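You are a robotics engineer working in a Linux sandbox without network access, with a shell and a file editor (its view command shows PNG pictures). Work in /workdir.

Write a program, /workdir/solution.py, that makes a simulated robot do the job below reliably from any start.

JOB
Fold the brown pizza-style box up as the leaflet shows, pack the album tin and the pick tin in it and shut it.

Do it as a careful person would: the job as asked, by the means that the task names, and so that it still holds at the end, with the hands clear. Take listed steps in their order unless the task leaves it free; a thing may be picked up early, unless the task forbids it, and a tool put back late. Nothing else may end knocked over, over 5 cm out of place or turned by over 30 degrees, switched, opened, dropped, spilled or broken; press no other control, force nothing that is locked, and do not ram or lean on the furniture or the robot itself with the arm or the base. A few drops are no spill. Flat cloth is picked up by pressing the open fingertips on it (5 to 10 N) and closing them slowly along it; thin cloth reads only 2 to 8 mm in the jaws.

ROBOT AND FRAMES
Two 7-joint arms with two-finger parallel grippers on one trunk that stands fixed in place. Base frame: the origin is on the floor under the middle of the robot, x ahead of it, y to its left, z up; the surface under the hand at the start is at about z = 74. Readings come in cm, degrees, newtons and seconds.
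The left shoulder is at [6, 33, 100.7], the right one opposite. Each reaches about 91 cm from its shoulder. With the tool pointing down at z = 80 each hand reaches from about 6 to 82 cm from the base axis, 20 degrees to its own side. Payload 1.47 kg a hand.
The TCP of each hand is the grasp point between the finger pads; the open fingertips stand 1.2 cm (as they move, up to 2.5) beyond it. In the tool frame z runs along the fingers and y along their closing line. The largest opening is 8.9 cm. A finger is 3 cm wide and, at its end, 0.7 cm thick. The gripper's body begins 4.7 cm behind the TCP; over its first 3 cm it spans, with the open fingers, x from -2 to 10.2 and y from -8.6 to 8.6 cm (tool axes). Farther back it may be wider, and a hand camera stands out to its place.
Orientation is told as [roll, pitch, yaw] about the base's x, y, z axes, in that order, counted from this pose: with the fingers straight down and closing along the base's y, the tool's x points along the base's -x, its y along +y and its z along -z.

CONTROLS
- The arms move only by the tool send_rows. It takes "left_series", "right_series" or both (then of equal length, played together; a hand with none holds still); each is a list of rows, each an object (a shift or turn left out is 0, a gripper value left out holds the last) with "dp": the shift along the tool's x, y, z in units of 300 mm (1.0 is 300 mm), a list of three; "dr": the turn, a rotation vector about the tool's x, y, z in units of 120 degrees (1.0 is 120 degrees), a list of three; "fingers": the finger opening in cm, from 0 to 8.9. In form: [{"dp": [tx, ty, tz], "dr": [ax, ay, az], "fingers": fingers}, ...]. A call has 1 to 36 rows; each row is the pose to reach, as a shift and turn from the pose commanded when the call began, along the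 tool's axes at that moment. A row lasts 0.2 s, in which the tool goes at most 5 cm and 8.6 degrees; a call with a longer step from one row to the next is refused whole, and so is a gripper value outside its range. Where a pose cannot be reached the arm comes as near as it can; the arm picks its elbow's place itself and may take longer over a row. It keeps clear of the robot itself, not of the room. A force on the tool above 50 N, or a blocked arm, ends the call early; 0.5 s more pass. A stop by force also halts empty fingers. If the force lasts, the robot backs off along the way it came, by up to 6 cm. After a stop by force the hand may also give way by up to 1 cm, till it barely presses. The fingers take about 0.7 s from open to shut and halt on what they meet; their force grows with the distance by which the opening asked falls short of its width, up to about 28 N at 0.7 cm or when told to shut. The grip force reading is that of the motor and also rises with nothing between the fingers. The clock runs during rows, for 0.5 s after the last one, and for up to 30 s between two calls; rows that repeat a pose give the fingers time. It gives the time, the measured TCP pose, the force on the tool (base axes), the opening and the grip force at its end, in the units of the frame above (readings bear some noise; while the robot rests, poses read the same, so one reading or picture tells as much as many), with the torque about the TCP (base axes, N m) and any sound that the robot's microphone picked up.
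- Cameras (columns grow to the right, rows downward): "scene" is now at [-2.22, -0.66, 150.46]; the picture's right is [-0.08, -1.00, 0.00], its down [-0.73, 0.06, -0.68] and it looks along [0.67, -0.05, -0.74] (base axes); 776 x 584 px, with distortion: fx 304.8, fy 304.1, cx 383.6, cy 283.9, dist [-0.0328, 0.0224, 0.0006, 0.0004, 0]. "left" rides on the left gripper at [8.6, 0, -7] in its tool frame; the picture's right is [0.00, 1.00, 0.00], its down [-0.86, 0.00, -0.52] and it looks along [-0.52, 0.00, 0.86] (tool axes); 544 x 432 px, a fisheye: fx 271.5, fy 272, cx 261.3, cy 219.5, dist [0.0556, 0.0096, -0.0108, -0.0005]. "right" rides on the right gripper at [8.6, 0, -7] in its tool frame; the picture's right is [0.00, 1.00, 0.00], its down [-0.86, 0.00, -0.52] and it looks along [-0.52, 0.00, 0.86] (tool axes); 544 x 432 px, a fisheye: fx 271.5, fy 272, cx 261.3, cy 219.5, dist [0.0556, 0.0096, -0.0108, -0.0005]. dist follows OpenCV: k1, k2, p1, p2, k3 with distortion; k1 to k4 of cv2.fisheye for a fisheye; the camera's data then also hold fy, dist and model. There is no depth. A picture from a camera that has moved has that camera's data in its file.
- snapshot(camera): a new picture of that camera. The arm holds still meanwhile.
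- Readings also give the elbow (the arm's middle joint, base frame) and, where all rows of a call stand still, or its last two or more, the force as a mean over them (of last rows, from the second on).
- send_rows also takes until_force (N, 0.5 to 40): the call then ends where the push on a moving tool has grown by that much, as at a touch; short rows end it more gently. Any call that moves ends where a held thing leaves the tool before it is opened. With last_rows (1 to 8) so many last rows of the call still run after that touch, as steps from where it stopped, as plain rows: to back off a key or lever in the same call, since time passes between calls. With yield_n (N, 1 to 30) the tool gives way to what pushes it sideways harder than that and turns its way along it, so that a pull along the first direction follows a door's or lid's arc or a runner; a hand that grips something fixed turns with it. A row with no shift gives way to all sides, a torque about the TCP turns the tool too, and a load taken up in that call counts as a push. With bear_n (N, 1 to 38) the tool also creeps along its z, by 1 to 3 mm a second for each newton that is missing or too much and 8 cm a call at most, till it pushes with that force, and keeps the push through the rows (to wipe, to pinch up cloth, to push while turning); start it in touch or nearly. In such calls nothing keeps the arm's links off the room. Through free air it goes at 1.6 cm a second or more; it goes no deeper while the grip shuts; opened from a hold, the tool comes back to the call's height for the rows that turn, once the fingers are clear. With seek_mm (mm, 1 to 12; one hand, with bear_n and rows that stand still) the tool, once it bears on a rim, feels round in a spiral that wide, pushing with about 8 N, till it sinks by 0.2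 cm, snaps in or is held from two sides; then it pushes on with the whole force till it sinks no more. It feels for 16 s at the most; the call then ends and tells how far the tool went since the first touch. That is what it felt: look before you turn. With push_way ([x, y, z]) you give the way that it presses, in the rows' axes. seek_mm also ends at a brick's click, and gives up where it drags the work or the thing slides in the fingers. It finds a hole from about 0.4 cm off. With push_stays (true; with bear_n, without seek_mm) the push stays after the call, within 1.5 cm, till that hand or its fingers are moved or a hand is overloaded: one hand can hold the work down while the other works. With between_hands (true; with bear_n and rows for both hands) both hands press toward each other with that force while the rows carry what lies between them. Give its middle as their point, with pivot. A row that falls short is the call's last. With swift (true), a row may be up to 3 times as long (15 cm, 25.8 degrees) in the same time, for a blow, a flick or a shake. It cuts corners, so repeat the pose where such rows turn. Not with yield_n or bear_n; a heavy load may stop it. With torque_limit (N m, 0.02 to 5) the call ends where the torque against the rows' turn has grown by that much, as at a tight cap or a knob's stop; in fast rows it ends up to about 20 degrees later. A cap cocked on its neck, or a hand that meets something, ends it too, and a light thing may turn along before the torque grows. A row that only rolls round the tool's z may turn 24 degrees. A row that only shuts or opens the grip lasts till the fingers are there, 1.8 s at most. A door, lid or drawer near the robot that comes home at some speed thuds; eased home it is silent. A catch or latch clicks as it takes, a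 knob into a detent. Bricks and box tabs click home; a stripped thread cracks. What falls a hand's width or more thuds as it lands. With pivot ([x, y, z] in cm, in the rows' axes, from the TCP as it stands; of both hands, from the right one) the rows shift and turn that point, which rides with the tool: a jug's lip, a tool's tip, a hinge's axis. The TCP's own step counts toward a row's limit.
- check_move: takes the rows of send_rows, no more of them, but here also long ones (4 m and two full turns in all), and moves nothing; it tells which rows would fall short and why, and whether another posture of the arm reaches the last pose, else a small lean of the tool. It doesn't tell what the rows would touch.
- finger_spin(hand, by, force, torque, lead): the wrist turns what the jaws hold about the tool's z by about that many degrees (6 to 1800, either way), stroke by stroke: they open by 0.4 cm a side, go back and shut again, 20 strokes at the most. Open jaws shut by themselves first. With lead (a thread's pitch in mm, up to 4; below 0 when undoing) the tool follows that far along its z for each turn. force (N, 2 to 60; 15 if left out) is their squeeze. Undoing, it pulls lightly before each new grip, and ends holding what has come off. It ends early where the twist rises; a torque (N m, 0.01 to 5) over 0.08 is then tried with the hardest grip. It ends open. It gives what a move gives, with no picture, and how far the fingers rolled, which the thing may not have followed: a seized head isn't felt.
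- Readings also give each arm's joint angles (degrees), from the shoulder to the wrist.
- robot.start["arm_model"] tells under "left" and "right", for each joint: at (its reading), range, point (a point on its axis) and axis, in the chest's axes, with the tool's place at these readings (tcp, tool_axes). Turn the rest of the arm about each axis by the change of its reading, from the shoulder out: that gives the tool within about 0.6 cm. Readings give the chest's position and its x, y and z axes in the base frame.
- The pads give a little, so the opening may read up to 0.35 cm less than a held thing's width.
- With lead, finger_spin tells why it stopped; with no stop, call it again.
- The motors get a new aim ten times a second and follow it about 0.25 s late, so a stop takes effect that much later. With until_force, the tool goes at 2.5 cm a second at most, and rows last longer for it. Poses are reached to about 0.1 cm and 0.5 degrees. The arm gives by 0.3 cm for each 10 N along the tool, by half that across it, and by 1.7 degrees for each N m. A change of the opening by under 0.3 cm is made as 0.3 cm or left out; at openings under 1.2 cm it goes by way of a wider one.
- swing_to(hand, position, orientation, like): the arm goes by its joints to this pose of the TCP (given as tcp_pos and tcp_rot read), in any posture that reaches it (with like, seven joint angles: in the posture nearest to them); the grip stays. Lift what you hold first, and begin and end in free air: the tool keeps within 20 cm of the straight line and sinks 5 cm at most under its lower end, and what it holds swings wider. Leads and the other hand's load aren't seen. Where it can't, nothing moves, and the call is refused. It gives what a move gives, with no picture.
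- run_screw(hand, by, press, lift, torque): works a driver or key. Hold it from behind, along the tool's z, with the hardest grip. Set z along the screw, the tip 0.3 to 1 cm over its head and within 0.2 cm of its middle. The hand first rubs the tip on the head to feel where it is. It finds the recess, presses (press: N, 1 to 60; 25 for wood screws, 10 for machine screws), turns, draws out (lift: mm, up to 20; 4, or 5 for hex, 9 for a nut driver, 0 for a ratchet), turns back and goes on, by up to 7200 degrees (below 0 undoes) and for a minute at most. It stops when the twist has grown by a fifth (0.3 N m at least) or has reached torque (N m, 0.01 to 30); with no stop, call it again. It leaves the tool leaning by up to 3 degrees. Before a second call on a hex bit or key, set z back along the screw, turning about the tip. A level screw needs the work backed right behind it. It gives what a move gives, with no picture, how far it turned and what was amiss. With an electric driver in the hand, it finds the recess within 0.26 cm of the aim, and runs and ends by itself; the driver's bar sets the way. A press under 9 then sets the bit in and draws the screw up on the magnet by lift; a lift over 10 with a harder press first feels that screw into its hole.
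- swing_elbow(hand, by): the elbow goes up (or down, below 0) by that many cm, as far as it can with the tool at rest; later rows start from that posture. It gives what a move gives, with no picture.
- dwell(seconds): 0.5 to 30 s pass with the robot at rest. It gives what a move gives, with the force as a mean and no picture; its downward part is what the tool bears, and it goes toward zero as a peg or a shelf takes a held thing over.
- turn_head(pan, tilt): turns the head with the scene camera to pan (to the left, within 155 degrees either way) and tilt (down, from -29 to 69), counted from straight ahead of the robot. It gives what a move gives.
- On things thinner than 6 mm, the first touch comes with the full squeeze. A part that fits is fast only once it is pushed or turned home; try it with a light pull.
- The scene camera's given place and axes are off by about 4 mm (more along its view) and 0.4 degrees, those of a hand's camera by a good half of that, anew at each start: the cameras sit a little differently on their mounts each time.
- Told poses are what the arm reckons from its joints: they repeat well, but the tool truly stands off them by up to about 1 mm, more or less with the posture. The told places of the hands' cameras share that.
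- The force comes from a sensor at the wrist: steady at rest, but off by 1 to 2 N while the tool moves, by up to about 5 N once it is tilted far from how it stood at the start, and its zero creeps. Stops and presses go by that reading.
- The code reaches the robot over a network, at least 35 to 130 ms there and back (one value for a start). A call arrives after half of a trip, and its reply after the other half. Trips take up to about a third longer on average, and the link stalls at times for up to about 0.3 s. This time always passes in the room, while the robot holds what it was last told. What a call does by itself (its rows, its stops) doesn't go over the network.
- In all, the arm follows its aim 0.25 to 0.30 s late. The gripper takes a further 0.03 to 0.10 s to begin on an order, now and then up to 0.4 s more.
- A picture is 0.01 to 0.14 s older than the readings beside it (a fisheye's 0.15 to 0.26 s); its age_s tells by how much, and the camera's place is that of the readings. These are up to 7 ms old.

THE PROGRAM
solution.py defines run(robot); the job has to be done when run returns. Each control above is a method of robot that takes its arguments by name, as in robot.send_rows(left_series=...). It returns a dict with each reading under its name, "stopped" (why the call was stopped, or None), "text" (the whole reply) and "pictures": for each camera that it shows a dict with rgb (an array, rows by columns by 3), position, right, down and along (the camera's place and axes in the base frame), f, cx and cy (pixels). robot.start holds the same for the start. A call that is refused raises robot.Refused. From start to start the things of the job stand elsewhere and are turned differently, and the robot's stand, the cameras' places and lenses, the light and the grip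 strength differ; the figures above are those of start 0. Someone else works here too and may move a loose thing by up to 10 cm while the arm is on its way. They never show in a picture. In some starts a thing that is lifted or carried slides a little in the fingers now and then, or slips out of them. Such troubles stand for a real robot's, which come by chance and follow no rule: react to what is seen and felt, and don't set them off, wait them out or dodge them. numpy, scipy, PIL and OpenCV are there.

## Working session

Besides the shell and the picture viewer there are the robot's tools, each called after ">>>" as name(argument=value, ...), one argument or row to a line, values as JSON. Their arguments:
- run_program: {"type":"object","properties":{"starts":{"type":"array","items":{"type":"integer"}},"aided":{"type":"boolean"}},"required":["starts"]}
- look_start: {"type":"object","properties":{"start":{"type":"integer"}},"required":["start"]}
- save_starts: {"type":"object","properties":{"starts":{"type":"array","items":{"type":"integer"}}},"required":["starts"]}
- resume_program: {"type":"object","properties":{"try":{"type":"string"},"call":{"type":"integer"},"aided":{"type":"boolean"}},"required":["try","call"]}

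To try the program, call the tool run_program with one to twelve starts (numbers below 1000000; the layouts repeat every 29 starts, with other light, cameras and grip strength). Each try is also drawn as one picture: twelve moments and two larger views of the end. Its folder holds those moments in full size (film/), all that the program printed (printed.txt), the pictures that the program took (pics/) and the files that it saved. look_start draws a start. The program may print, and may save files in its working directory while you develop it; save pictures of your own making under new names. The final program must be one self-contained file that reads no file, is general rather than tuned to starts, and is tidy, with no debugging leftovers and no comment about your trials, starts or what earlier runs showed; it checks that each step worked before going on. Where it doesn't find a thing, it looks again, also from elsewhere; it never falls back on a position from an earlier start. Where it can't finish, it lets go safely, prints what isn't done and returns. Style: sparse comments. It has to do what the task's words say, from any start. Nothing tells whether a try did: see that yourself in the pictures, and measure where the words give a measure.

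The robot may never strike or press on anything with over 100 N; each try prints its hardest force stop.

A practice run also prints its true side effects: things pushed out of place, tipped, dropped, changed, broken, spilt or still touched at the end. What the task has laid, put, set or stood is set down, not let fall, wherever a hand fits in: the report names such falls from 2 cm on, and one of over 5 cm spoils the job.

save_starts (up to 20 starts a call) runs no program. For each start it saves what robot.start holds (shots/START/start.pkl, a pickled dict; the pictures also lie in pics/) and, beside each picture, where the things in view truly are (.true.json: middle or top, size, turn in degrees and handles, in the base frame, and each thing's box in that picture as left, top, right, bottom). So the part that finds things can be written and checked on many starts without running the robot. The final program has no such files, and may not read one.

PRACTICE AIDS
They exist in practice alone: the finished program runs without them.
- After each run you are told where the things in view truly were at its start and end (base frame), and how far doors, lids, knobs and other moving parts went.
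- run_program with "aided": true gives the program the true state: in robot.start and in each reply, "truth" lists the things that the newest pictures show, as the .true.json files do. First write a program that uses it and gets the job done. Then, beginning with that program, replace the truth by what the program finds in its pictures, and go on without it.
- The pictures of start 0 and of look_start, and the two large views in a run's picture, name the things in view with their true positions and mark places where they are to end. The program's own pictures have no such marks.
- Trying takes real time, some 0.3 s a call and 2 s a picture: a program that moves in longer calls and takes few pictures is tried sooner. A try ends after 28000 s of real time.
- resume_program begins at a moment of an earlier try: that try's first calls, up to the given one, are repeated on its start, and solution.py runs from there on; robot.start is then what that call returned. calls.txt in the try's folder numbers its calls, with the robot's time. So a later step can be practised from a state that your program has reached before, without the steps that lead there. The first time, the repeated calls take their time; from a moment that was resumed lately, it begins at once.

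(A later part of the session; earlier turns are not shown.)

View /workdir/v.png

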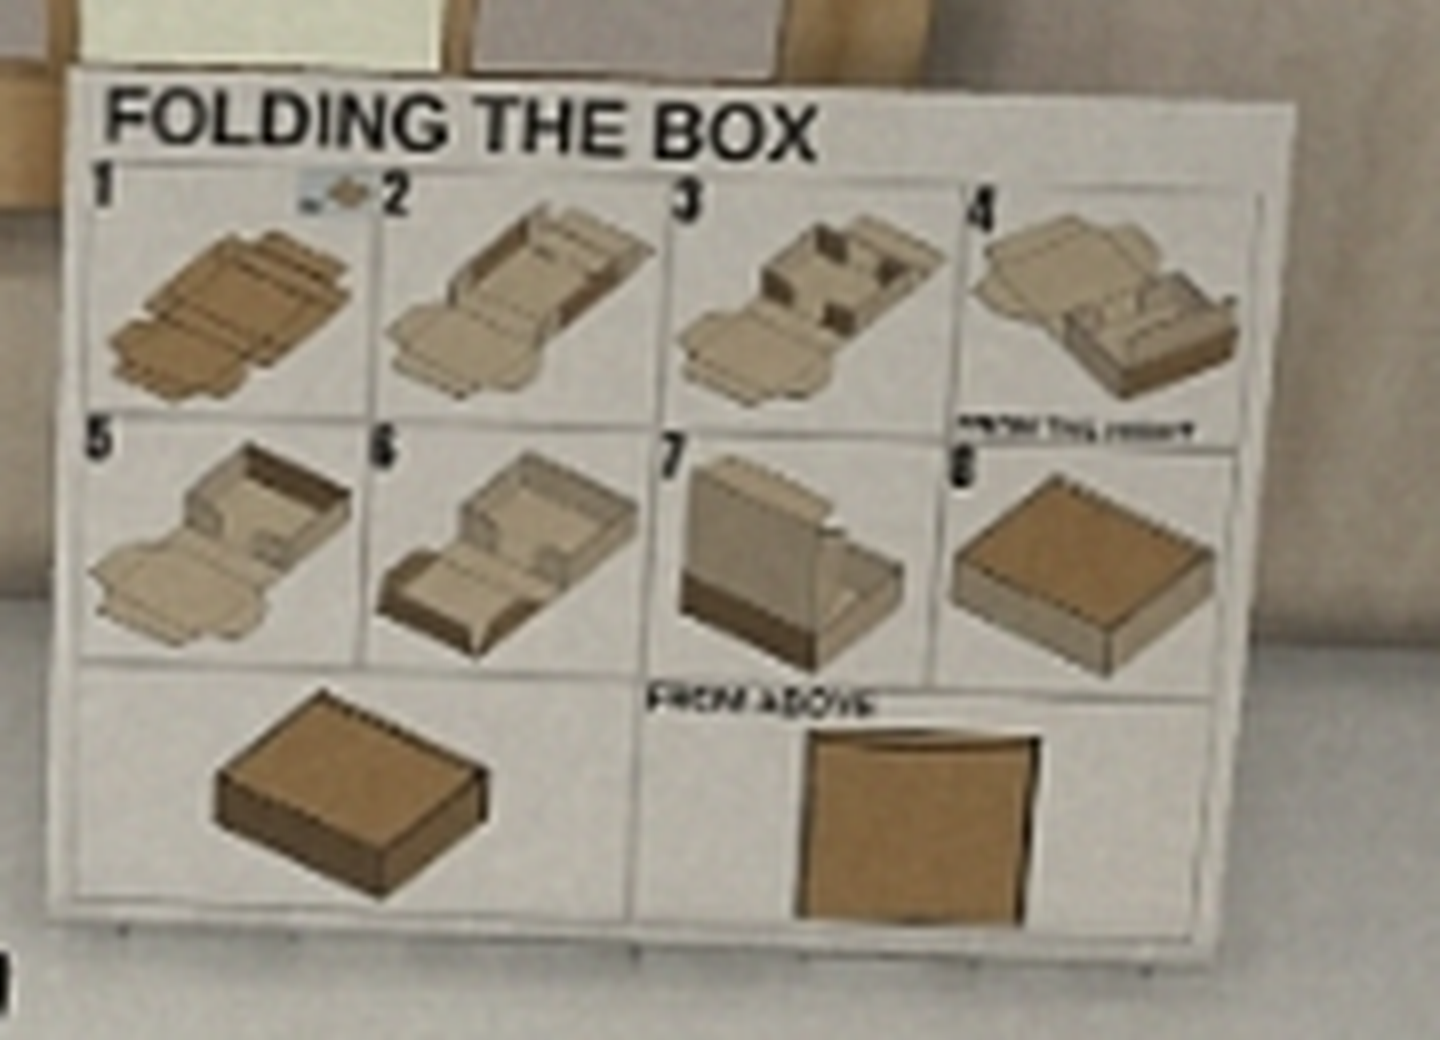

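```bash
cd /workdir; cat > solution.py <<'EOF'
import numpy as np, cv2, json, time
from scipy.spatial.transform import Rotation as Rot
R0 = np.diag([-1., 1., -1.])
def rot(rpy): return Rot.from_euler('xyz', rpy, degrees=True).as_matrix() @ R0
def run(robot):
    st = {'r': robot.start}
    def pose(h): return np.array(st['r'][h+'_tcp_pos']), rot(st['r'][h+'_tcp_rot'])
    def move(h, p, rpy, f=None):
        p0, Ra = pose(h); R = rot(rpy)
        dp = Ra.T @ (np.array(p) - p0); dr = Rot.from_matrix(Ra.T @ R).as_rotvec(degrees=True)
        n = int(max(np.linalg.norm(dp)/4, np.linalg.norm(dr)/8, 1)) + 1
        rows = [dict(dp=list(dp*k/n/30), dr=list(dr*k/n/120)) for k in range(1, n+1)]
        if f is not None:
            for r in rows: r['fingers'] = f
        t=time.time()
        r = robot.send_rows(**{h+'_series': rows}); st['r'] = r
        print(h, p, rpy, '->', r[h+'_tcp_pos'], r[h+'_tcp_rot'], r['stopped'], list(r.get('pictures',{})), time.time()-t)
        return r
    def snap(c):
        r = robot.snapshot(camera=c); print(list(r.keys())); return r
    r = move('left', [45, 35, 102], [0, 0, 0]); print(r['text']); print(r.keys())
    move('right', [60, -7, 100], [0, 0, 0]); snap('right')
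    move('right', [55, -7, 92], [0, 25, 0]); snap('right')
    move('right', [55, 3, 86], [0, 25, 0]); snap('right')
    move('right', [55, -27, 90], [0, 25, 0]); snap('right')
    move('right', [70, -10, 100], [0, -40, 0]); snap('right')
    move('right', [78, -10, 94], [0, -50, 0]); snap('right')
    move('right', [78, -2, 96], [0, -50, 0]); snap('right')
    move('right', [78, -18, 96], [0, -50, 0]); snap('right')
    move('right', [45, -10, 100], [0, 0, 0], 0); 
    move('left', [45, 15, 92], [-60, 0, 0]); snap('left');snap('right'); snap('scene')
    move('right', [45, -10, 100], [0, 0, 60], 0); snap('left'); snap('scene')
    move('right', [45, -10, 100], [0, 0, 60], 8.9); snap('left'); snap('scene')
EOF
```

```text
(no output)
```

>>> run_program(
  starts=[0],
  aided=true,
)

```text
start 0: the program ran to its end; ended at 31 s after 28 calls; force stops 0; side effects: none; picture: runs/003_start0/film.png
truly, at the start (base frame, cm): brown pizza-style box middle [61.2, -7.5, 74.1], turned -179.0 degrees; album tin middle [82.6, 0.3, 74.9], turned -102.0 degrees; brown pizza-style box inside top [61.2, -7.6, 74.3], turned -179.0 degrees; pick tin middle [81.2, -20.4, 74.8], turned 120.0 degrees; brown pizza-style box right lid wing middle [50.7, -28.1, 74.1], turned to 0.0 degrees (shut 90.0, open 0.0); brown pizza-style box right back ear middle [49.5, -17.9, 74.1], turned to 0.0 degrees (shut 90.0, open 0.0); brown pizza-style box right front ear middle [49.2, 2.6, 74.1], turned to -0.0 degrees (shut 90.0, open 0.0); brown pizza-style box lid middle [61.4, -27.6, 74.1], turned to 0.0 degrees (shut 90.0, open 0.0); brown pizza-style box inner wall middle [61.0, 8.8, 74.1], turned to -0.0 degrees (shut 90.0, open 0.0); brown pizza-style box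 wall top middle [61.0, 5.8, 74.1], turned to -0.0 degrees (shut 90.0, open 0.0); brown pizza-style box lid flap middle [61.5, -36.9, 74.1], turned to 0.0 degrees (shut 90.0, open 0.0); brown pizza-style box front wall middle [61.0, 2.9, 74.1], turned to -0.0 degrees (shut 90.0, open 0.0); brown pizza-style box back wall middle [61.3, -17.8, 74.1], turned to -0.0 degrees (shut 90.0, open 0.0); brown pizza-style box right side middle [49.3, -7.6, 74.1], turned to -0.0 degrees (shut 90.0, open 0.0); brown pizza-style box left lid wing middle [72.1, -27.8, 74.1], turned to 0.0 degrees (shut 90.0, open 0.0); brown pizza-style box left front ear middle [72.8, 2.9, 74.1], turned to -0.0 degrees (shut 90.0, open 0.0)
truly, at the end (base frame, cm): brown pizza-style box middle [61.2, -7.5, 74.1], turned -179.0 degrees; album tin middle [82.6, 0.3, 74.9], turned -102.0 degrees; brown pizza-style box inside top [61.2, -7.6, 74.3], turned -179.0 degrees; pick tin middle [81.2, -20.4, 74.8], turned 120.0 degrees; brown pizza-style box right front ear middle [49.2, 2.6, 74.1], turned to -0.0 degrees (shut 90.0, open 0.0); brown pizza-style box inner wall middle [61.0, 8.8, 74.1], turned to -0.0 degrees (shut 90.0, open 0.0); brown pizza-style box wall top middle [61.0, 5.8, 74.1], turned to -0.0 degrees (shut 90.0, open 0.0); brown pizza-style box right side middle [49.3, -7.6, 74.1], turned to -0.0 degrees (shut 90.0, open 0.0); brown pizza-style box front wall middle [61.0, 2.9, 74.1], turned to -0.0 degrees (shut 90.0, open 0.0); brown pizza-style box right back ear middle [49.5, -17.9, 74.1], turned to 0.0 degrees (shut 90.0, open 0.0); brown pizza-style box back wall middle [61.3, -17.8, 74.1], turned to -0.0 degrees (shut 90.0, open 0.0); brown pizza-style box right lid wing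 middle [50.7, -28.1, 74.1], turned to 0.0 degrees (shut 90.0, open 0.0); brown pizza-style box left front ear middle [72.8, 2.9, 74.1], turned to -0.0 degrees (shut 90.0, open 0.0); brown pizza-style box lid middle [61.4, -27.6, 74.1], turned to 0.0 degrees (shut 90.0, open 0.0); mallet stick middle [75.8, 27.6, 75.9], turned -90.0 degrees; mallet stick middle [75.8, 32.5, 75.9], turned -90.0 degrees
truly, parts that move: brown pizza-style box right lid wing turns from 90 (shut) to 0 (open) degrees: 0 at the start, 0 to 0 on the way, 0 at the end; brown pizza-style box right back ear turns from 90 (shut) to 0 (open) degrees: 0 at the start, 0 to 0 on the way, 0 at the end; brown pizza-style box right front ear turns from 90 (shut) to 0 (open) degrees: -0 at the start, -0 to -0 on the way, -0 at the end; brown pizza-style box lid turns from 90 (shut) to 0 (open) degrees: 0 at the start, 0 to 0 on the way, 0 at the end; brown pizza-style box inner wall turns from 90 (shut) to 0 (open) degrees: -0 at the start, -0 to -0 on the way, -0 at the end; brown pizza-style box wall top turns from 90 (shut) to 0 (open) degrees: -0 at the start, -0 to -0 on the way, -0 at the end; brown pizza-style box lid flap turns from 90 (shut) to 0 (open) degrees: 0 at the start, 0 to 0 on the way, 0 at the end; brown pizza-style box front wall turns from 90 (shut) to 0 (open) degrees: -0 at the start, -0 to -0 on the way, -0 at the end
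0.0001, 0.0], [-0.0001, 1.0, 0.0001], [0.0, -0.0001, 1.0]]
head pan, tilt: [-4.7, 47.5]
dict_keys(['stopped', 'text', 'clock', 'left_tcp_pos', 'left_tcp_rot', 'left_wrist_force', 'left_wrist_torque', 'left_width', 'left_finger_force', 'left_joint angles', 'left_elbow', 'right_tcp_pos', 'right_tcp_rot', 'right_wrist_force', 'right_wrist_torque', 'right_width', 'right_finger_force', 'right_joint angles', 'right_elbow', "left joints allow a turn about the tool's z of", 'chest position', 'chest axes', 'head pan, tilt', 'truth', 'pictures'])
right [60, -7, 100] [0, 0, 0] -> [59.99, -7.02, 100.1] [0.1, 0.0, 0.0] None [] 3.1016485691070557
['stopped', 'text', 'taken', 'truth', 'pictures']
right [55, -7, 92] [0, 25, 0] -> [54.99, -7.02, 91.97] [0.0, 24.9, 0.1] None [] 2.1613266468048096
['stopped', 'text', 'taken', 'truth', 'pictures']
right [55, 3, 86] [0, 25, 0] -> [55.0, 3.03, 85.96] [-0.2, 25.0, -0.3] None [] 1.14448881149292
['stopped', 'text', 'taken', 'truth', 'pictures']
right [55, -27, 90] [0, 25, 0] -> [55.12, -26.89, 89.9] [0.1, 25.1, 0.2] None [] 2.324066638946533
['stopped', 'text', 'taken', 'truth', 'pictures']
right [70, -10, 100] [0, -40, 0] -> [69.94, -10.17, 99.98] [0.0, -39.8, 0.0] None [] 2.5119330883026123
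['stopped', 'text', 'taken', 'truth', 'pictures']
right [78, -10, 94] [0, -50, 0] -> [78.05, -10.0, 94.11] [-0.3, -50.2, 0.0] None [] 1.8003051280975342
['stopped', 'text', 'taken', 'truth', 'pictures']
right [78, -2, 96] [0, -50, 0] -> [78.03, -2.0, 95.94] [0.4, -50.1, -0.3] None [] 1.3139989376068115
['stopped', 'text', 'taken', 'truth', 'pictures']
right [78, -18, 96] [0, -50, 0] -> [78.02, -17.92, 96.05] [-0.2, -49.8, 0.3] None [] 2.2151622772216797
['stopped', 'text', 'taken', 'truth', 'pictures']
right [45, -10, 100] [0, 0, 0] -> [45.05, -10.14, 100.0] [0.0, 0.0, 0.1] None [] 3.472634792327881
left [45, 15, 92] [-60, 0, 0] -> [44.97, 14.96, 91.97] [-59.9, 0.0, -0.5] None [] 2.5320794582366943
['stopped', 'text', 'taken', 'truth', 'pictures']
['stopped', 'text', 'taken', 'truth', 'pictures']
['stopped', 'text', 'taken', 'truth', 'pictures']
right [45, -10, 100] [0, 0, 60] -> [44.99, -10.02, 99.97] [0.2, -0.2, 60.0] None [] 4.832714796066284
['stopped', 'text', 'taken', 'truth', 'pictures']
['stopped', 'text', 'taken', 'truth', 'pictures']
right [45, -10, 100] [0, 0, 60] -> [44.98, -9.98, 99.96] [0.0, 0.2, 59.9] None [] 0.6871302127838135
['stopped', 'text', 'taken', 'truth', 'pictures']
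['stopped', 'text', 'taken', 'truth', 'pictures']
```

```bash
cd /workdir; ls -R runs/003_start0 | head -100; cat runs/003_start0/calls.txt | cut -c1-200; head -30 runs/003_start0/printed.txt
```

```text
runs/003_start0:
calls.txt
film
film.png
pics
printed.txt
solution.py

runs/003_start0/film:
00_0s.png
01_7s.png
02_7s.png
03_14s.png
04_20s.png
05_25s.png
06_25s.png
07_25s.png
08_29s.png
09_31s.png
10_31s.png
11_31s.png

runs/003_start0/pics:
000_left.json
000_left.png
000_right.json
000_right.png
000_scene.json
000_scene.png
003_right.json
003_right.png
006_right.json
006_right.png
008_right.json
008_right.png
010_right.json
010_right.png
013_right.json
013_right.png
015_right.json
015_right.png
017_right.json
017_right.png
020_right.json
020_right.png
024_left.json
024_left.png
025_right.json
025_right.png
026_scene.json
026_scene.png
028_left.json
028_left.png
029_scene.json
029_scene.png
031_left.json
031_left.png
032_scene.json
032_scene.png
1 1.8 s send_rows
2 4.5 s send_rows
3 4.6 s snapshot
4 6.7 s send_rows
5 6.8 s snapshot
6 7.9 s send_rows
7 8.0 s snapshot
8 10.9 s send_rows
9 11.0 s snapshot
10 14.1 s send_rows
11 14.2 s snapshot
12 16.1 s send_rows
13 16.2 s snapshot
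14 17.3 s send_rows
15 17.4 s snapshot
16 19.7 s send_rows
17 19.8 s snapshot
18 22.9 s send_rows
19 25.1 s send_rows
20 25.1 s snapshot
21 25.2 s snapshot
22 25.2 s snapshot
23 29.4 s send_rows
24 29.4 s snapshot
25 29.5 s snapshot
26 30.5 s send_rows
27 30.5 s snapshot
28 30.6 s snapshot
left [45, 35, 102] [0, 0, 0] -> [44.97, 35.0, 101.94] [-0.1, -0.1, 0.0] None [] 2.1114132404327393
clock: 1.8
left_tcp_pos: [44.97, 35.0, 101.94]
left_tcp_rot: [-0.1, -0.1, 0.0]
left_wrist_force: [0.0, -0.4, -0.1]
left_wrist_torque: [0.05, 0.0, 0.01]
left_width: 8.87
left_finger_force: 0.0
left_joint angles: [28.4, -19.4, -27.4, 125.6, -9.1, 71.9, -174.8]
left_elbow: [2.42, 37.7, 129.9]
right_tcp_pos: [43.38, -28.58, 101.46]
right_tcp_rot: [0.0, 0.1, 0.0]
right_wrist_force: [-0.1, -0.2, -0.1]
right_wrist_torque: [0.03, -0.01, 0.0]
right_width: 8.87
right_finger_force: 0.2
right_joint angles: [67.4, -32.7, -49.2, 127.4, -24.8, 76.8, -150.8]
right_elbow: [4.71, -46.49, 127.21]
left joints allow a turn about the tool's z of: [0.0, -360.0]
chest position: [0.0, -0.01, 100.7]
chest axes: [[1.0, 0.0001, 0.0], [-0.0001, 1.0, 0.0001], [0.0, -0.0001, 1.0]]
head pan, tilt: [-4.7, 47.5]
dict_keys(['stopped', 'text', 'clock', 'left_tcp_pos', 'left_tcp_rot', 'left_wrist_force', 'left_wrist_torque', 'left_width', 'left_finger_force', 'left_joint angles', 'left_elbow', 'right_tcp_pos', 'right_tcp_rot', 'right_wrist_force', 'right_wrist_torque', 'right_width', 'right_finger_force', 'right_joint angles', 'right_elbow', "left joints allow a turn about the tool's z of", 'chest position', 'chest axes', 'head pan, tilt', 'truth', 'pictures'])
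right [60, -7, 100] [0, 0, 0] -> [59.99, -7.02, 100.1] [0.1, 0.0, 0.0] None [] 3.1016485691070557
['stopped', 'text', 'taken', 'truth', 'pictures']
right [55, -7, 92] [0, 25, 0] -> [54.99, -7.02, 91.97] [0.0, 24.9, 0.1] None [] 2.1613266468048096
['stopped', 'text', 'taken', 'truth', 'pictures']
right [55, 3, 86] [0, 25, 0] -> [55.0, 3.03, 85.96] [-0.2, 25.0, -0.3] None [] 1.14448881149292
['stopped', 'text', 'taken', 'truth', 'pictures']
right [55, -27, 90] [0, 25, 0] -> [55.12, -26.89, 89.9] [0.1, 25.1, 0.2] None [] 2.324066638946533
```

View /workdir/runs/003_start0/film.png

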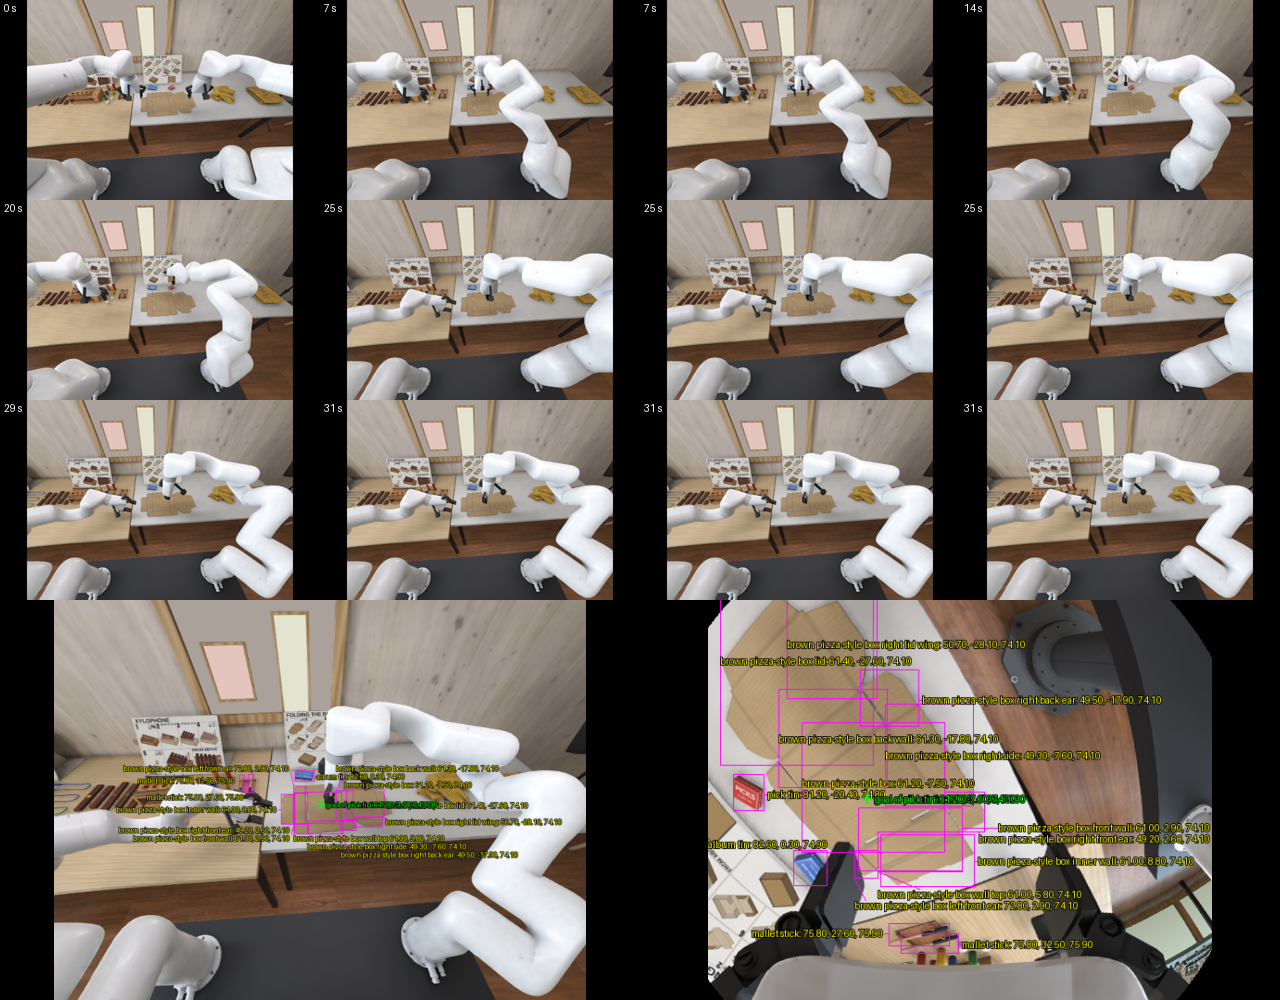

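```bash
cd /workdir; cat > mont.py <<'EOF'
import sys
from PIL import Image, ImageDraw
def mont(files,out,cols=2,scale=1.5,rot=0):
    ims=[Image.open(f).convert('RGB') for f in files]
    ims=[im.rotate(rot) for im in ims]
    w=int(544*scale);h=int(432*scale)
    W=Image.new('RGB',(w*cols,h*((len(ims)+cols-1)//cols)))
    for i,(im,f) in enumerate(zip(ims,files)):
        s=min(w/im.width,h/im.height)
        im=im.resize((int(im.width*s),int(im.height*s)),Image.LANCZOS)
        ImageDraw.Draw(im).text((3,3),f.split('/')[-1],fill=(255,0,0))
        W.paste(im,(w*(i%cols),h*(i//cols)))
    W.save(out)
if __name__=='__main__':
    mont(sys.argv[4:],sys.argv[1],int(sys.argv[2]),float(sys.argv[3]))
EOF
python3 -c "
from mont import *
d='runs/003_start0/pics/'
mont([d+f'{n:03d}_right.png' for n in (3,6,8,10)],'v1.png',2,1.7)
mont([d+f'{n:03d}_right.png' for n in (13,15,17,20)],'v2.png',2,1.7,180)
mont([d+n+'.png' for n in ('024_left','025_right','028_left','031_left')],'v3.png',2,1.7)
"
```

```text
(no output)
```

View /workdir/v1.png

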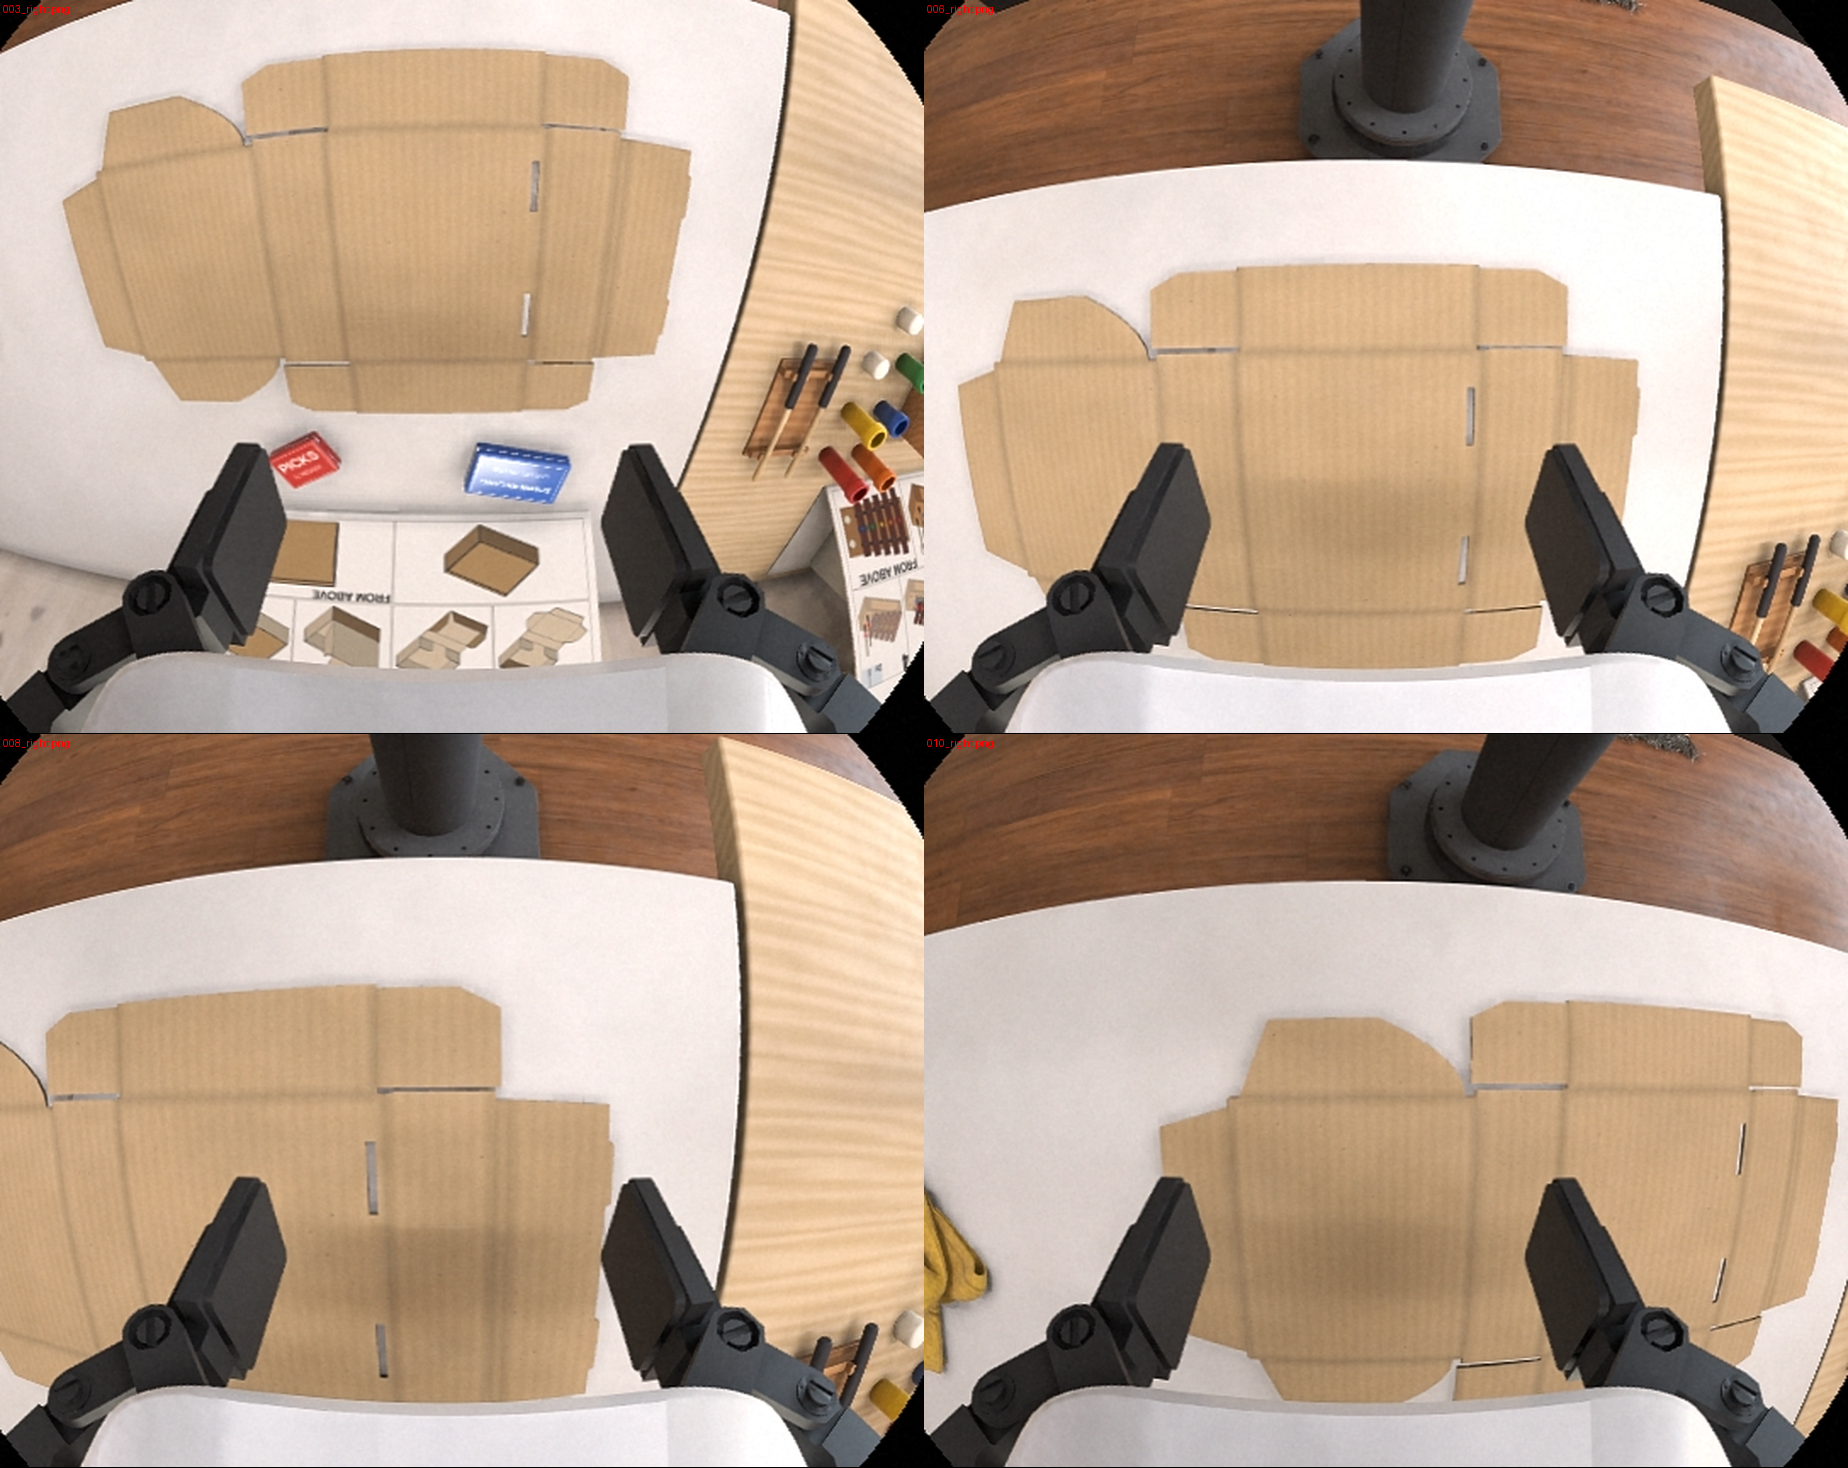

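View /workdir/v2.png

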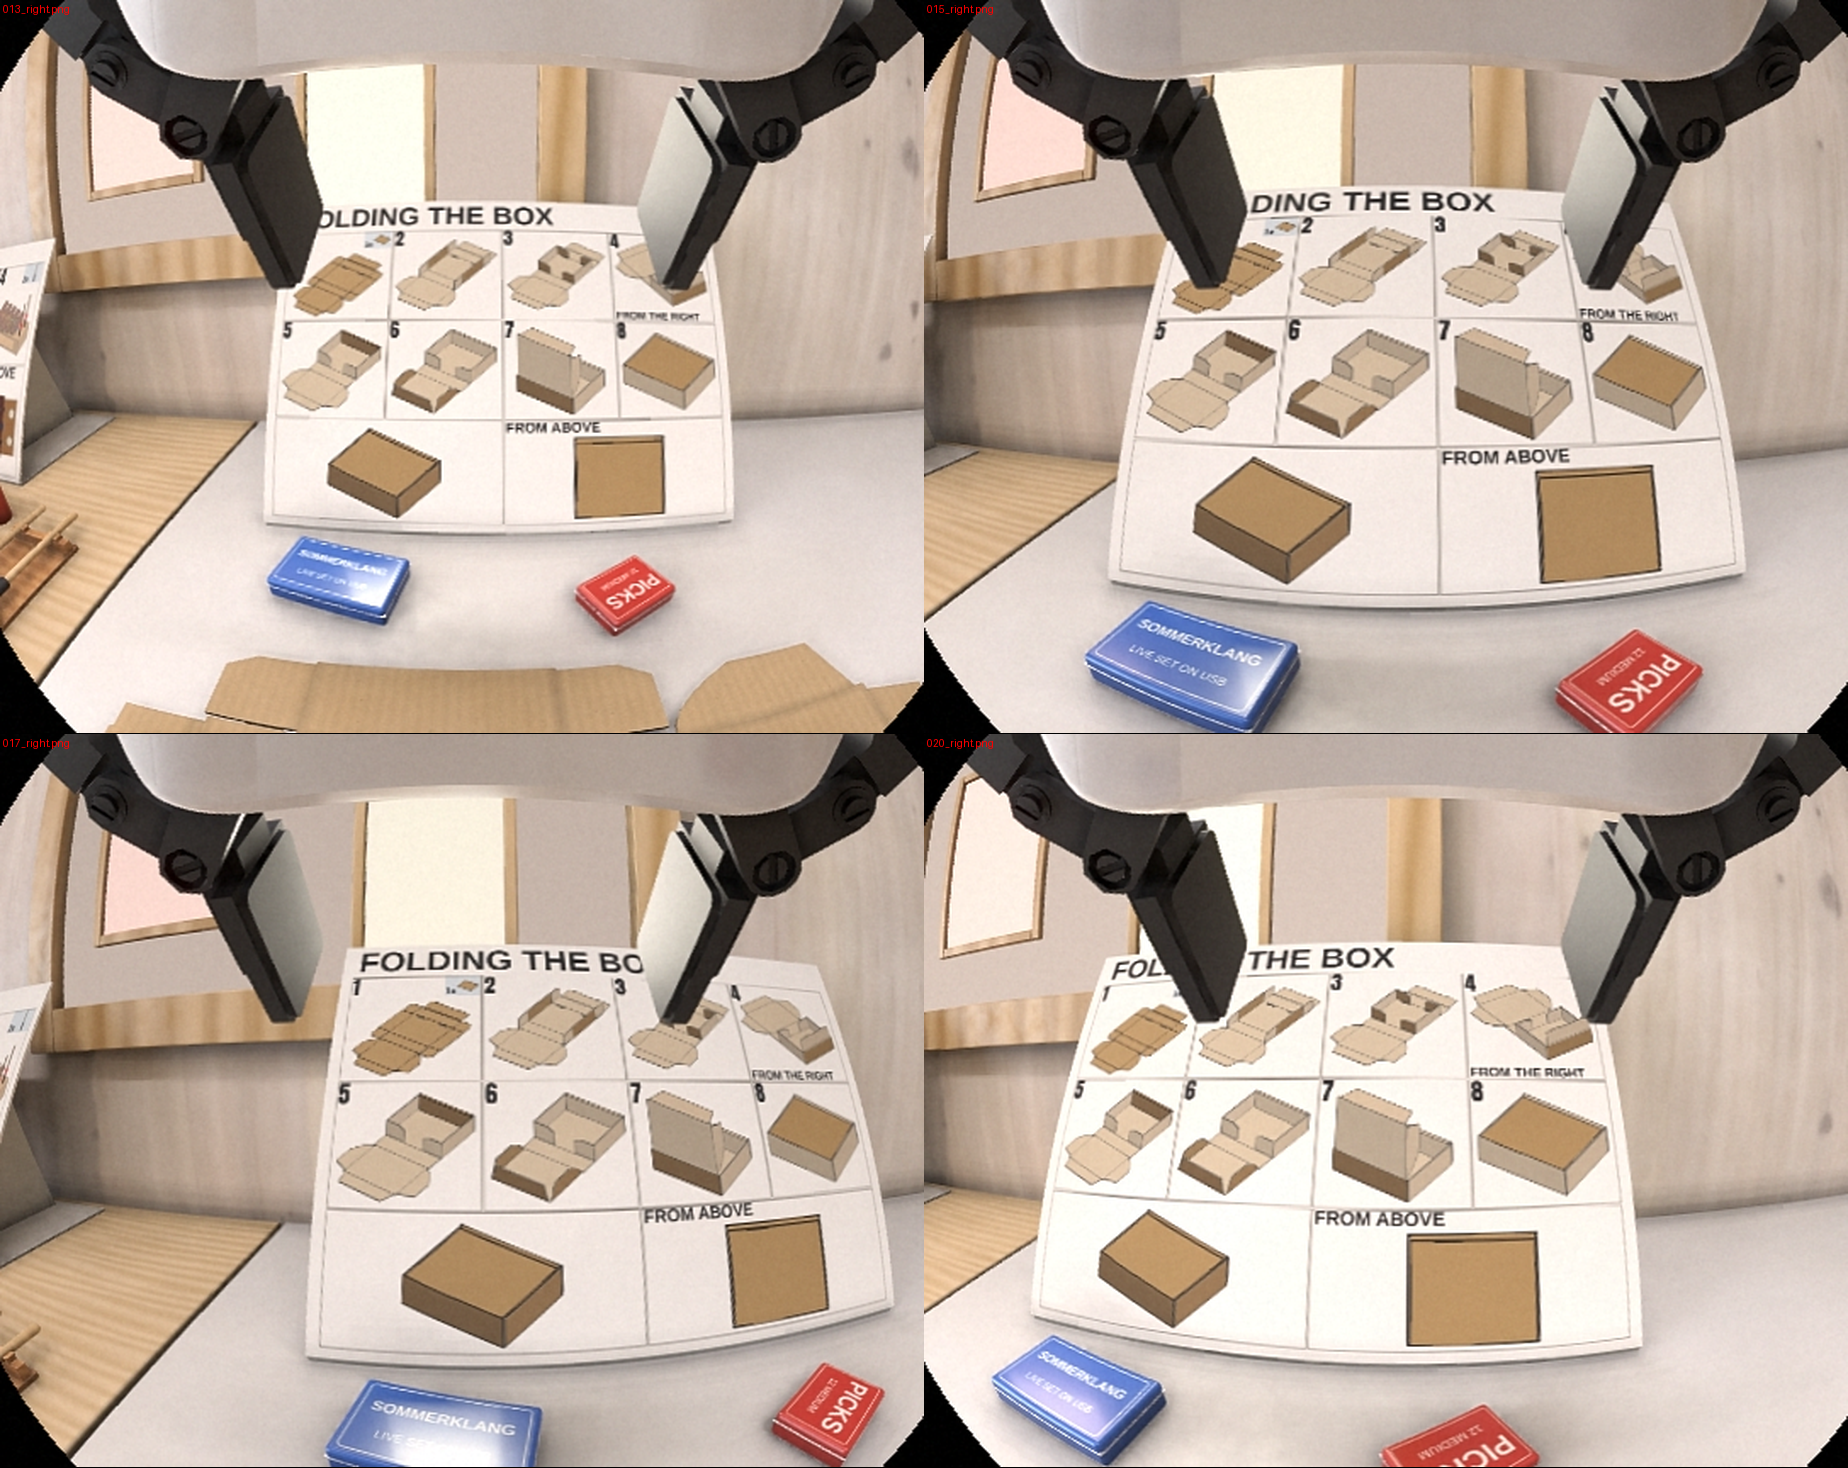

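View /workdir/v3.png

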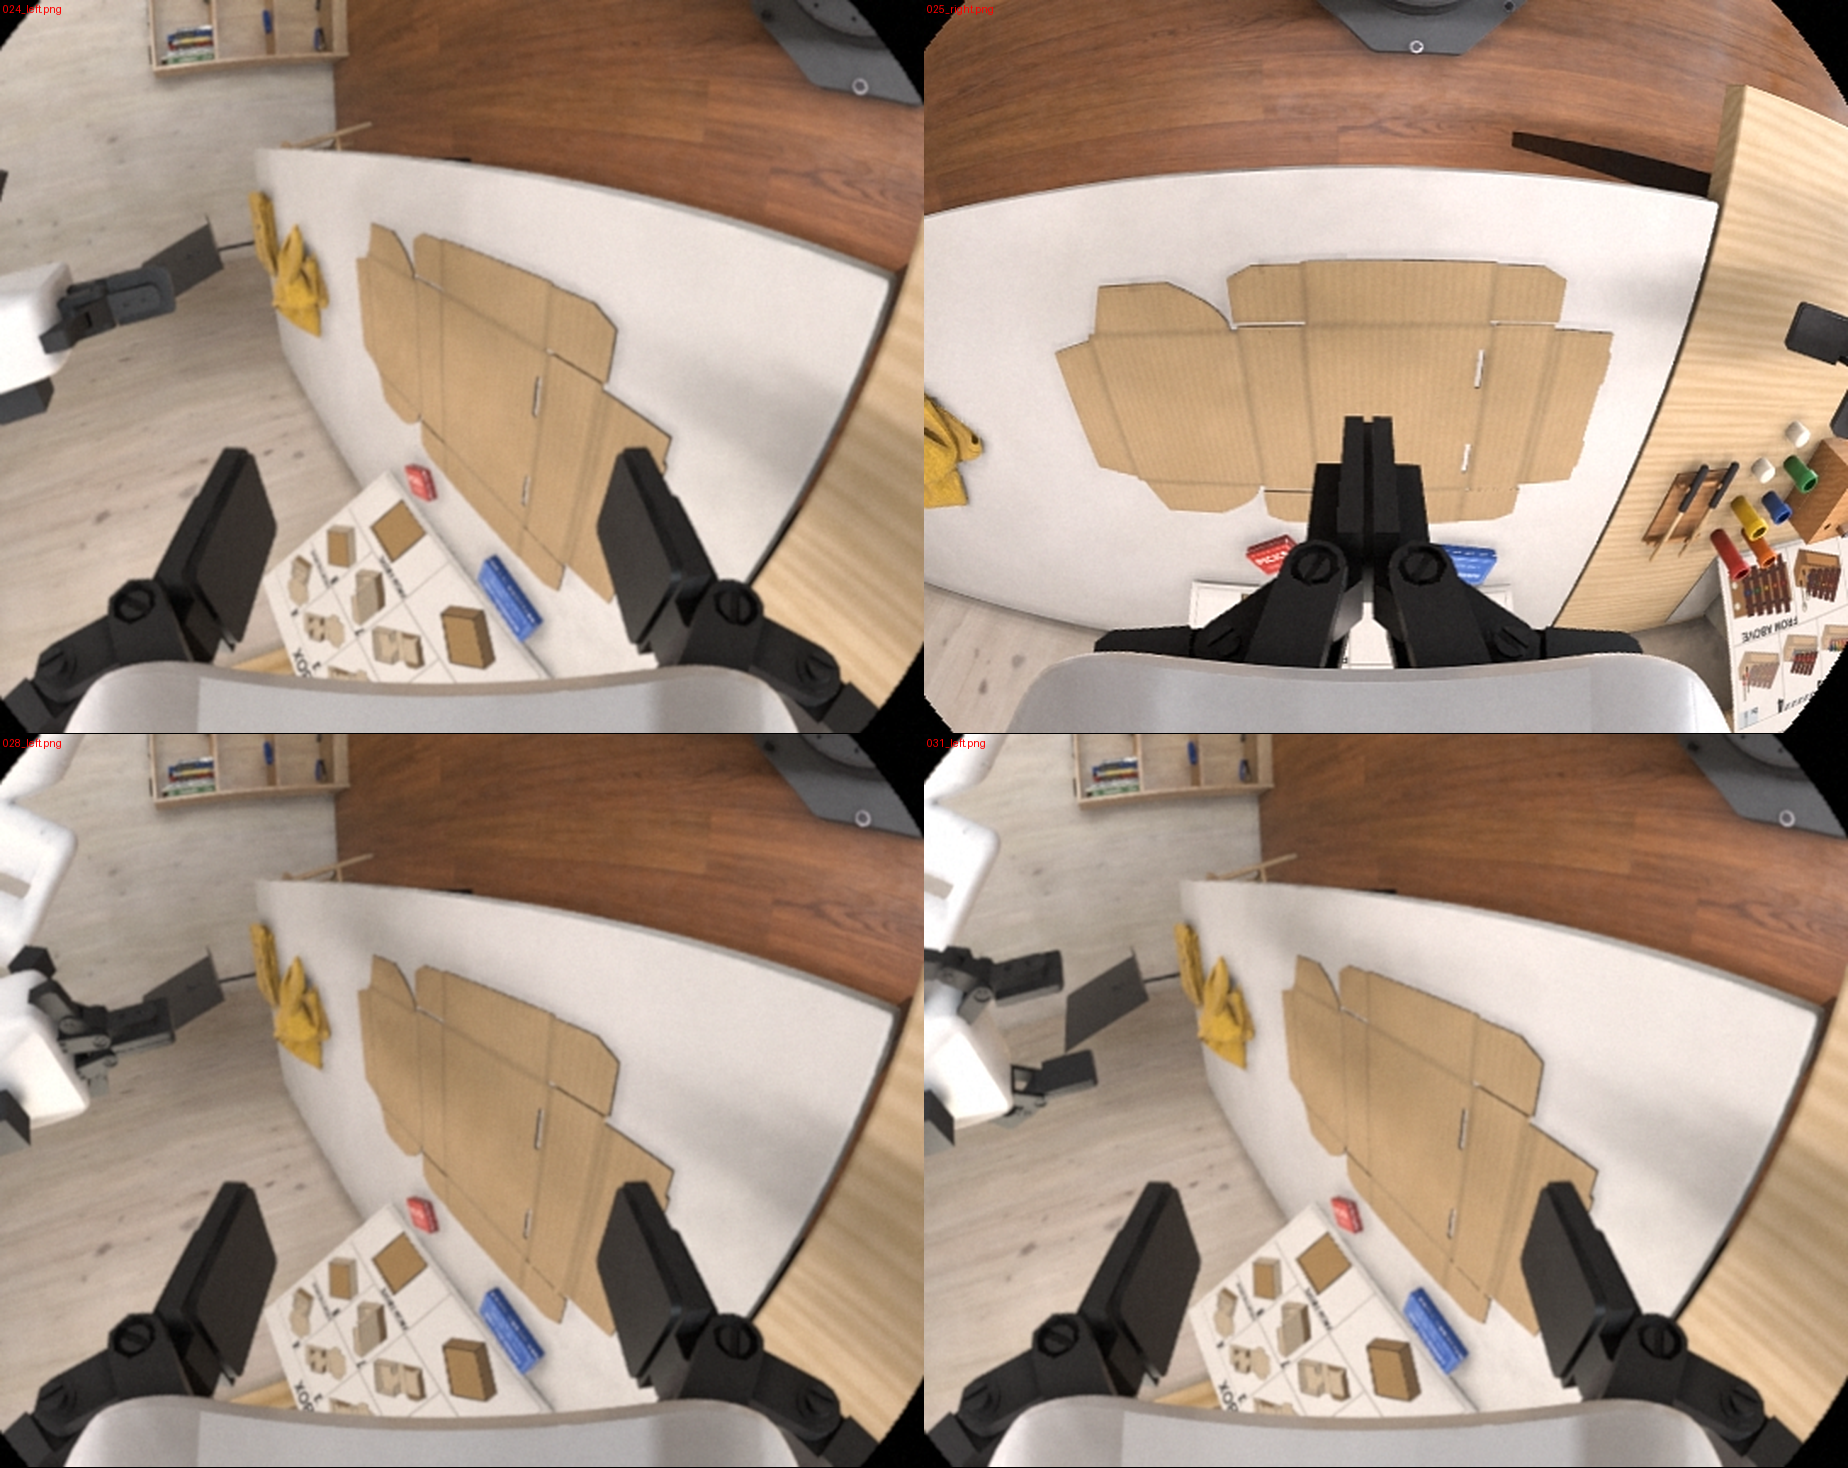

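```bash
cd /workdir; cat > tools.py <<'EOF'
import numpy as np, cv2, json
from PIL import Image
def load(path):
    c=json.load(open(path[:-4]+'.json'))
    for k in ('position','right','down','along','dist'): c[k]=np.array(c[k],float)
    c['rgb']=np.array(Image.open(path).convert('RGB')); return c
def project(c,P):
    d=np.asarray(P,float)-c['position']
    x,y,z=d@c['right'],d@c['down'],d@c['along']; k=c['dist']
    if c['model']=='fisheye':
        r=np.hypot(x,y)+1e-9; t=np.arctan2(r,z); t2=t*t
        s=t*(1+t2*(k[0]+t2*(k[1]+t2*(k[2]+t2*k[3]))))/r
        a,b=x*s,y*s
    else:
        x,y=x/z,y/z; r2=x*x+y*y; s=1+r2*(k[0]+r2*(k[1]+r2*k[4]))
        a=x*s+2*k[2]*x*y+k[3]*(r2+2*x*x); b=y*s+k[2]*(r2+2*y*y)+2*k[3]*x*y
    return np.stack([c['cx']+c['f']*a,c['cy']+c['fy']*b],-1)
def rect(c,o,ex,ey,xr,yr,res):
    xs=np.arange(xr[0],xr[1],1/res)+.5/res; ys=np.arange(yr[0],yr[1],1/res)+.5/res
    X,Y=np.meshgrid(xs,ys)
    P=np.array(o)+X[...,None]*np.array(ex)+Y[...,None]*np.array(ey)
    uv=project(c,P).astype(np.float32)
    return cv2.remap(c['rgb'],uv[...,0],uv[...,1],cv2.INTER_CUBIC)
def grid(im,xr,yr,res,step=1,lab=2):
    im=im.copy(); ov=im.copy()
    for x in np.arange(np.ceil(xr[0]),xr[1],step):
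        i=int(round((x-xr[0])*res)); cv2.line(ov,(i,0),(i,im.shape[0]),(0,0,255) if x%5 else (255,0,0),1)
    for y in np.arange(np.ceil(yr[0]),yr[1],step):
        i=int(round((y-yr[0])*res)); cv2.line(ov,(0,i),(im.shape[1],i),(0,0,255) if y%5 else (255,0,0),1)
    im=cv2.addWeighted(im,.75,ov,.25,0)
    for x in np.arange(np.ceil(xr[0]),xr[1],step):
        if x%lab==0: cv2.putText(im,f'{x:.0f}',(int((x-xr[0])*res)-6,12),0,.4,(255,0,0),1)
    for y in np.arange(np.ceil(yr[0]),yr[1],step):
        if y%lab==0: cv2.putText(im,f'{y:.0f}',(0,int((y-yr[0])*res)+4),0,.4,(255,0,0),1)
    return im
EOF
python3 -c "
from tools import *
a=np.radians(0.7); eu=np.array([np.cos(a),np.sin(a),0]); ev=np.array([-np.sin(a),np.cos(a),0])
c=load('runs/003_start0/pics/003_right.png')
xr=(-34,21);yr=(-16,16)
im=grid(rect(c,[61.17,-7.5,74.3],ev,eu,xr,yr,34),xr,yr,34)
Image.fromarray(im).save('v1.png')
"; python3 - <<'EOF'
import json
T={}
for c in ['scene','left','right']:
    for t in json.load(open(f'/workdir/shots/3/pics/000_{c}.true.json'))['things']: T[t['name']]=t
for s in range(29):
    N=set()
    for c in ['scene','left','right']:
        for t in json.load(open(f'/workdir/shots/{s}/pics/000_{c}.true.json'))['things']: N.add(t['name'].replace('brown pizza-style box ',''))
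    if s<6: print(s,sorted(N))
EOF
```

```text
0 ['album tin', 'back wall', 'brown pizza-style box', 'front wall', 'inner wall', 'inside', 'left front ear', 'left lid wing', 'lid', 'lid flap', 'pick tin', 'right back ear', 'right front ear', 'right lid wing', 'right side', 'wall top']
1 ['album tin', 'back wall', 'brown pizza-style box', 'inner wall', 'inside', 'left back ear', 'left front ear', 'left lid wing', 'left side', 'lid', 'lid flap', 'mallet head', 'mallet stick', 'pick tin', 'right back ear', 'right lid wing']
2 ['album tin', 'back wall', 'brown pizza-style box', 'front wall', 'inner wall', 'inside', 'left front ear', 'lid', 'lid flap', 'mallet stick', 'pick tin', 'right back ear', 'right front ear', 'right lid wing', 'right side', 'wall top']
3 ['album tin', 'back wall', 'brown pizza-style box', 'front wall', 'inner wall', 'inside', 'lid', 'lid flap', 'mallet head', 'mallet stick', 'pick tin', 'right back ear', 'right front ear', 'right lid wing', 'right side', 'wall top']
4 ['album tin', 'back wall', 'brown pizza-style box', 'front wall', 'inner wall', 'inside', 'left back ear', 'left lid wing', 'left side', 'lid', 'lid flap', 'pick tin', 'right back ear', 'right front ear', 'right lid wing', 'right side']
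5 ['album tin', 'brown pizza-style box', 'inside', 'pick tin', 'yellow t-shirt']
```

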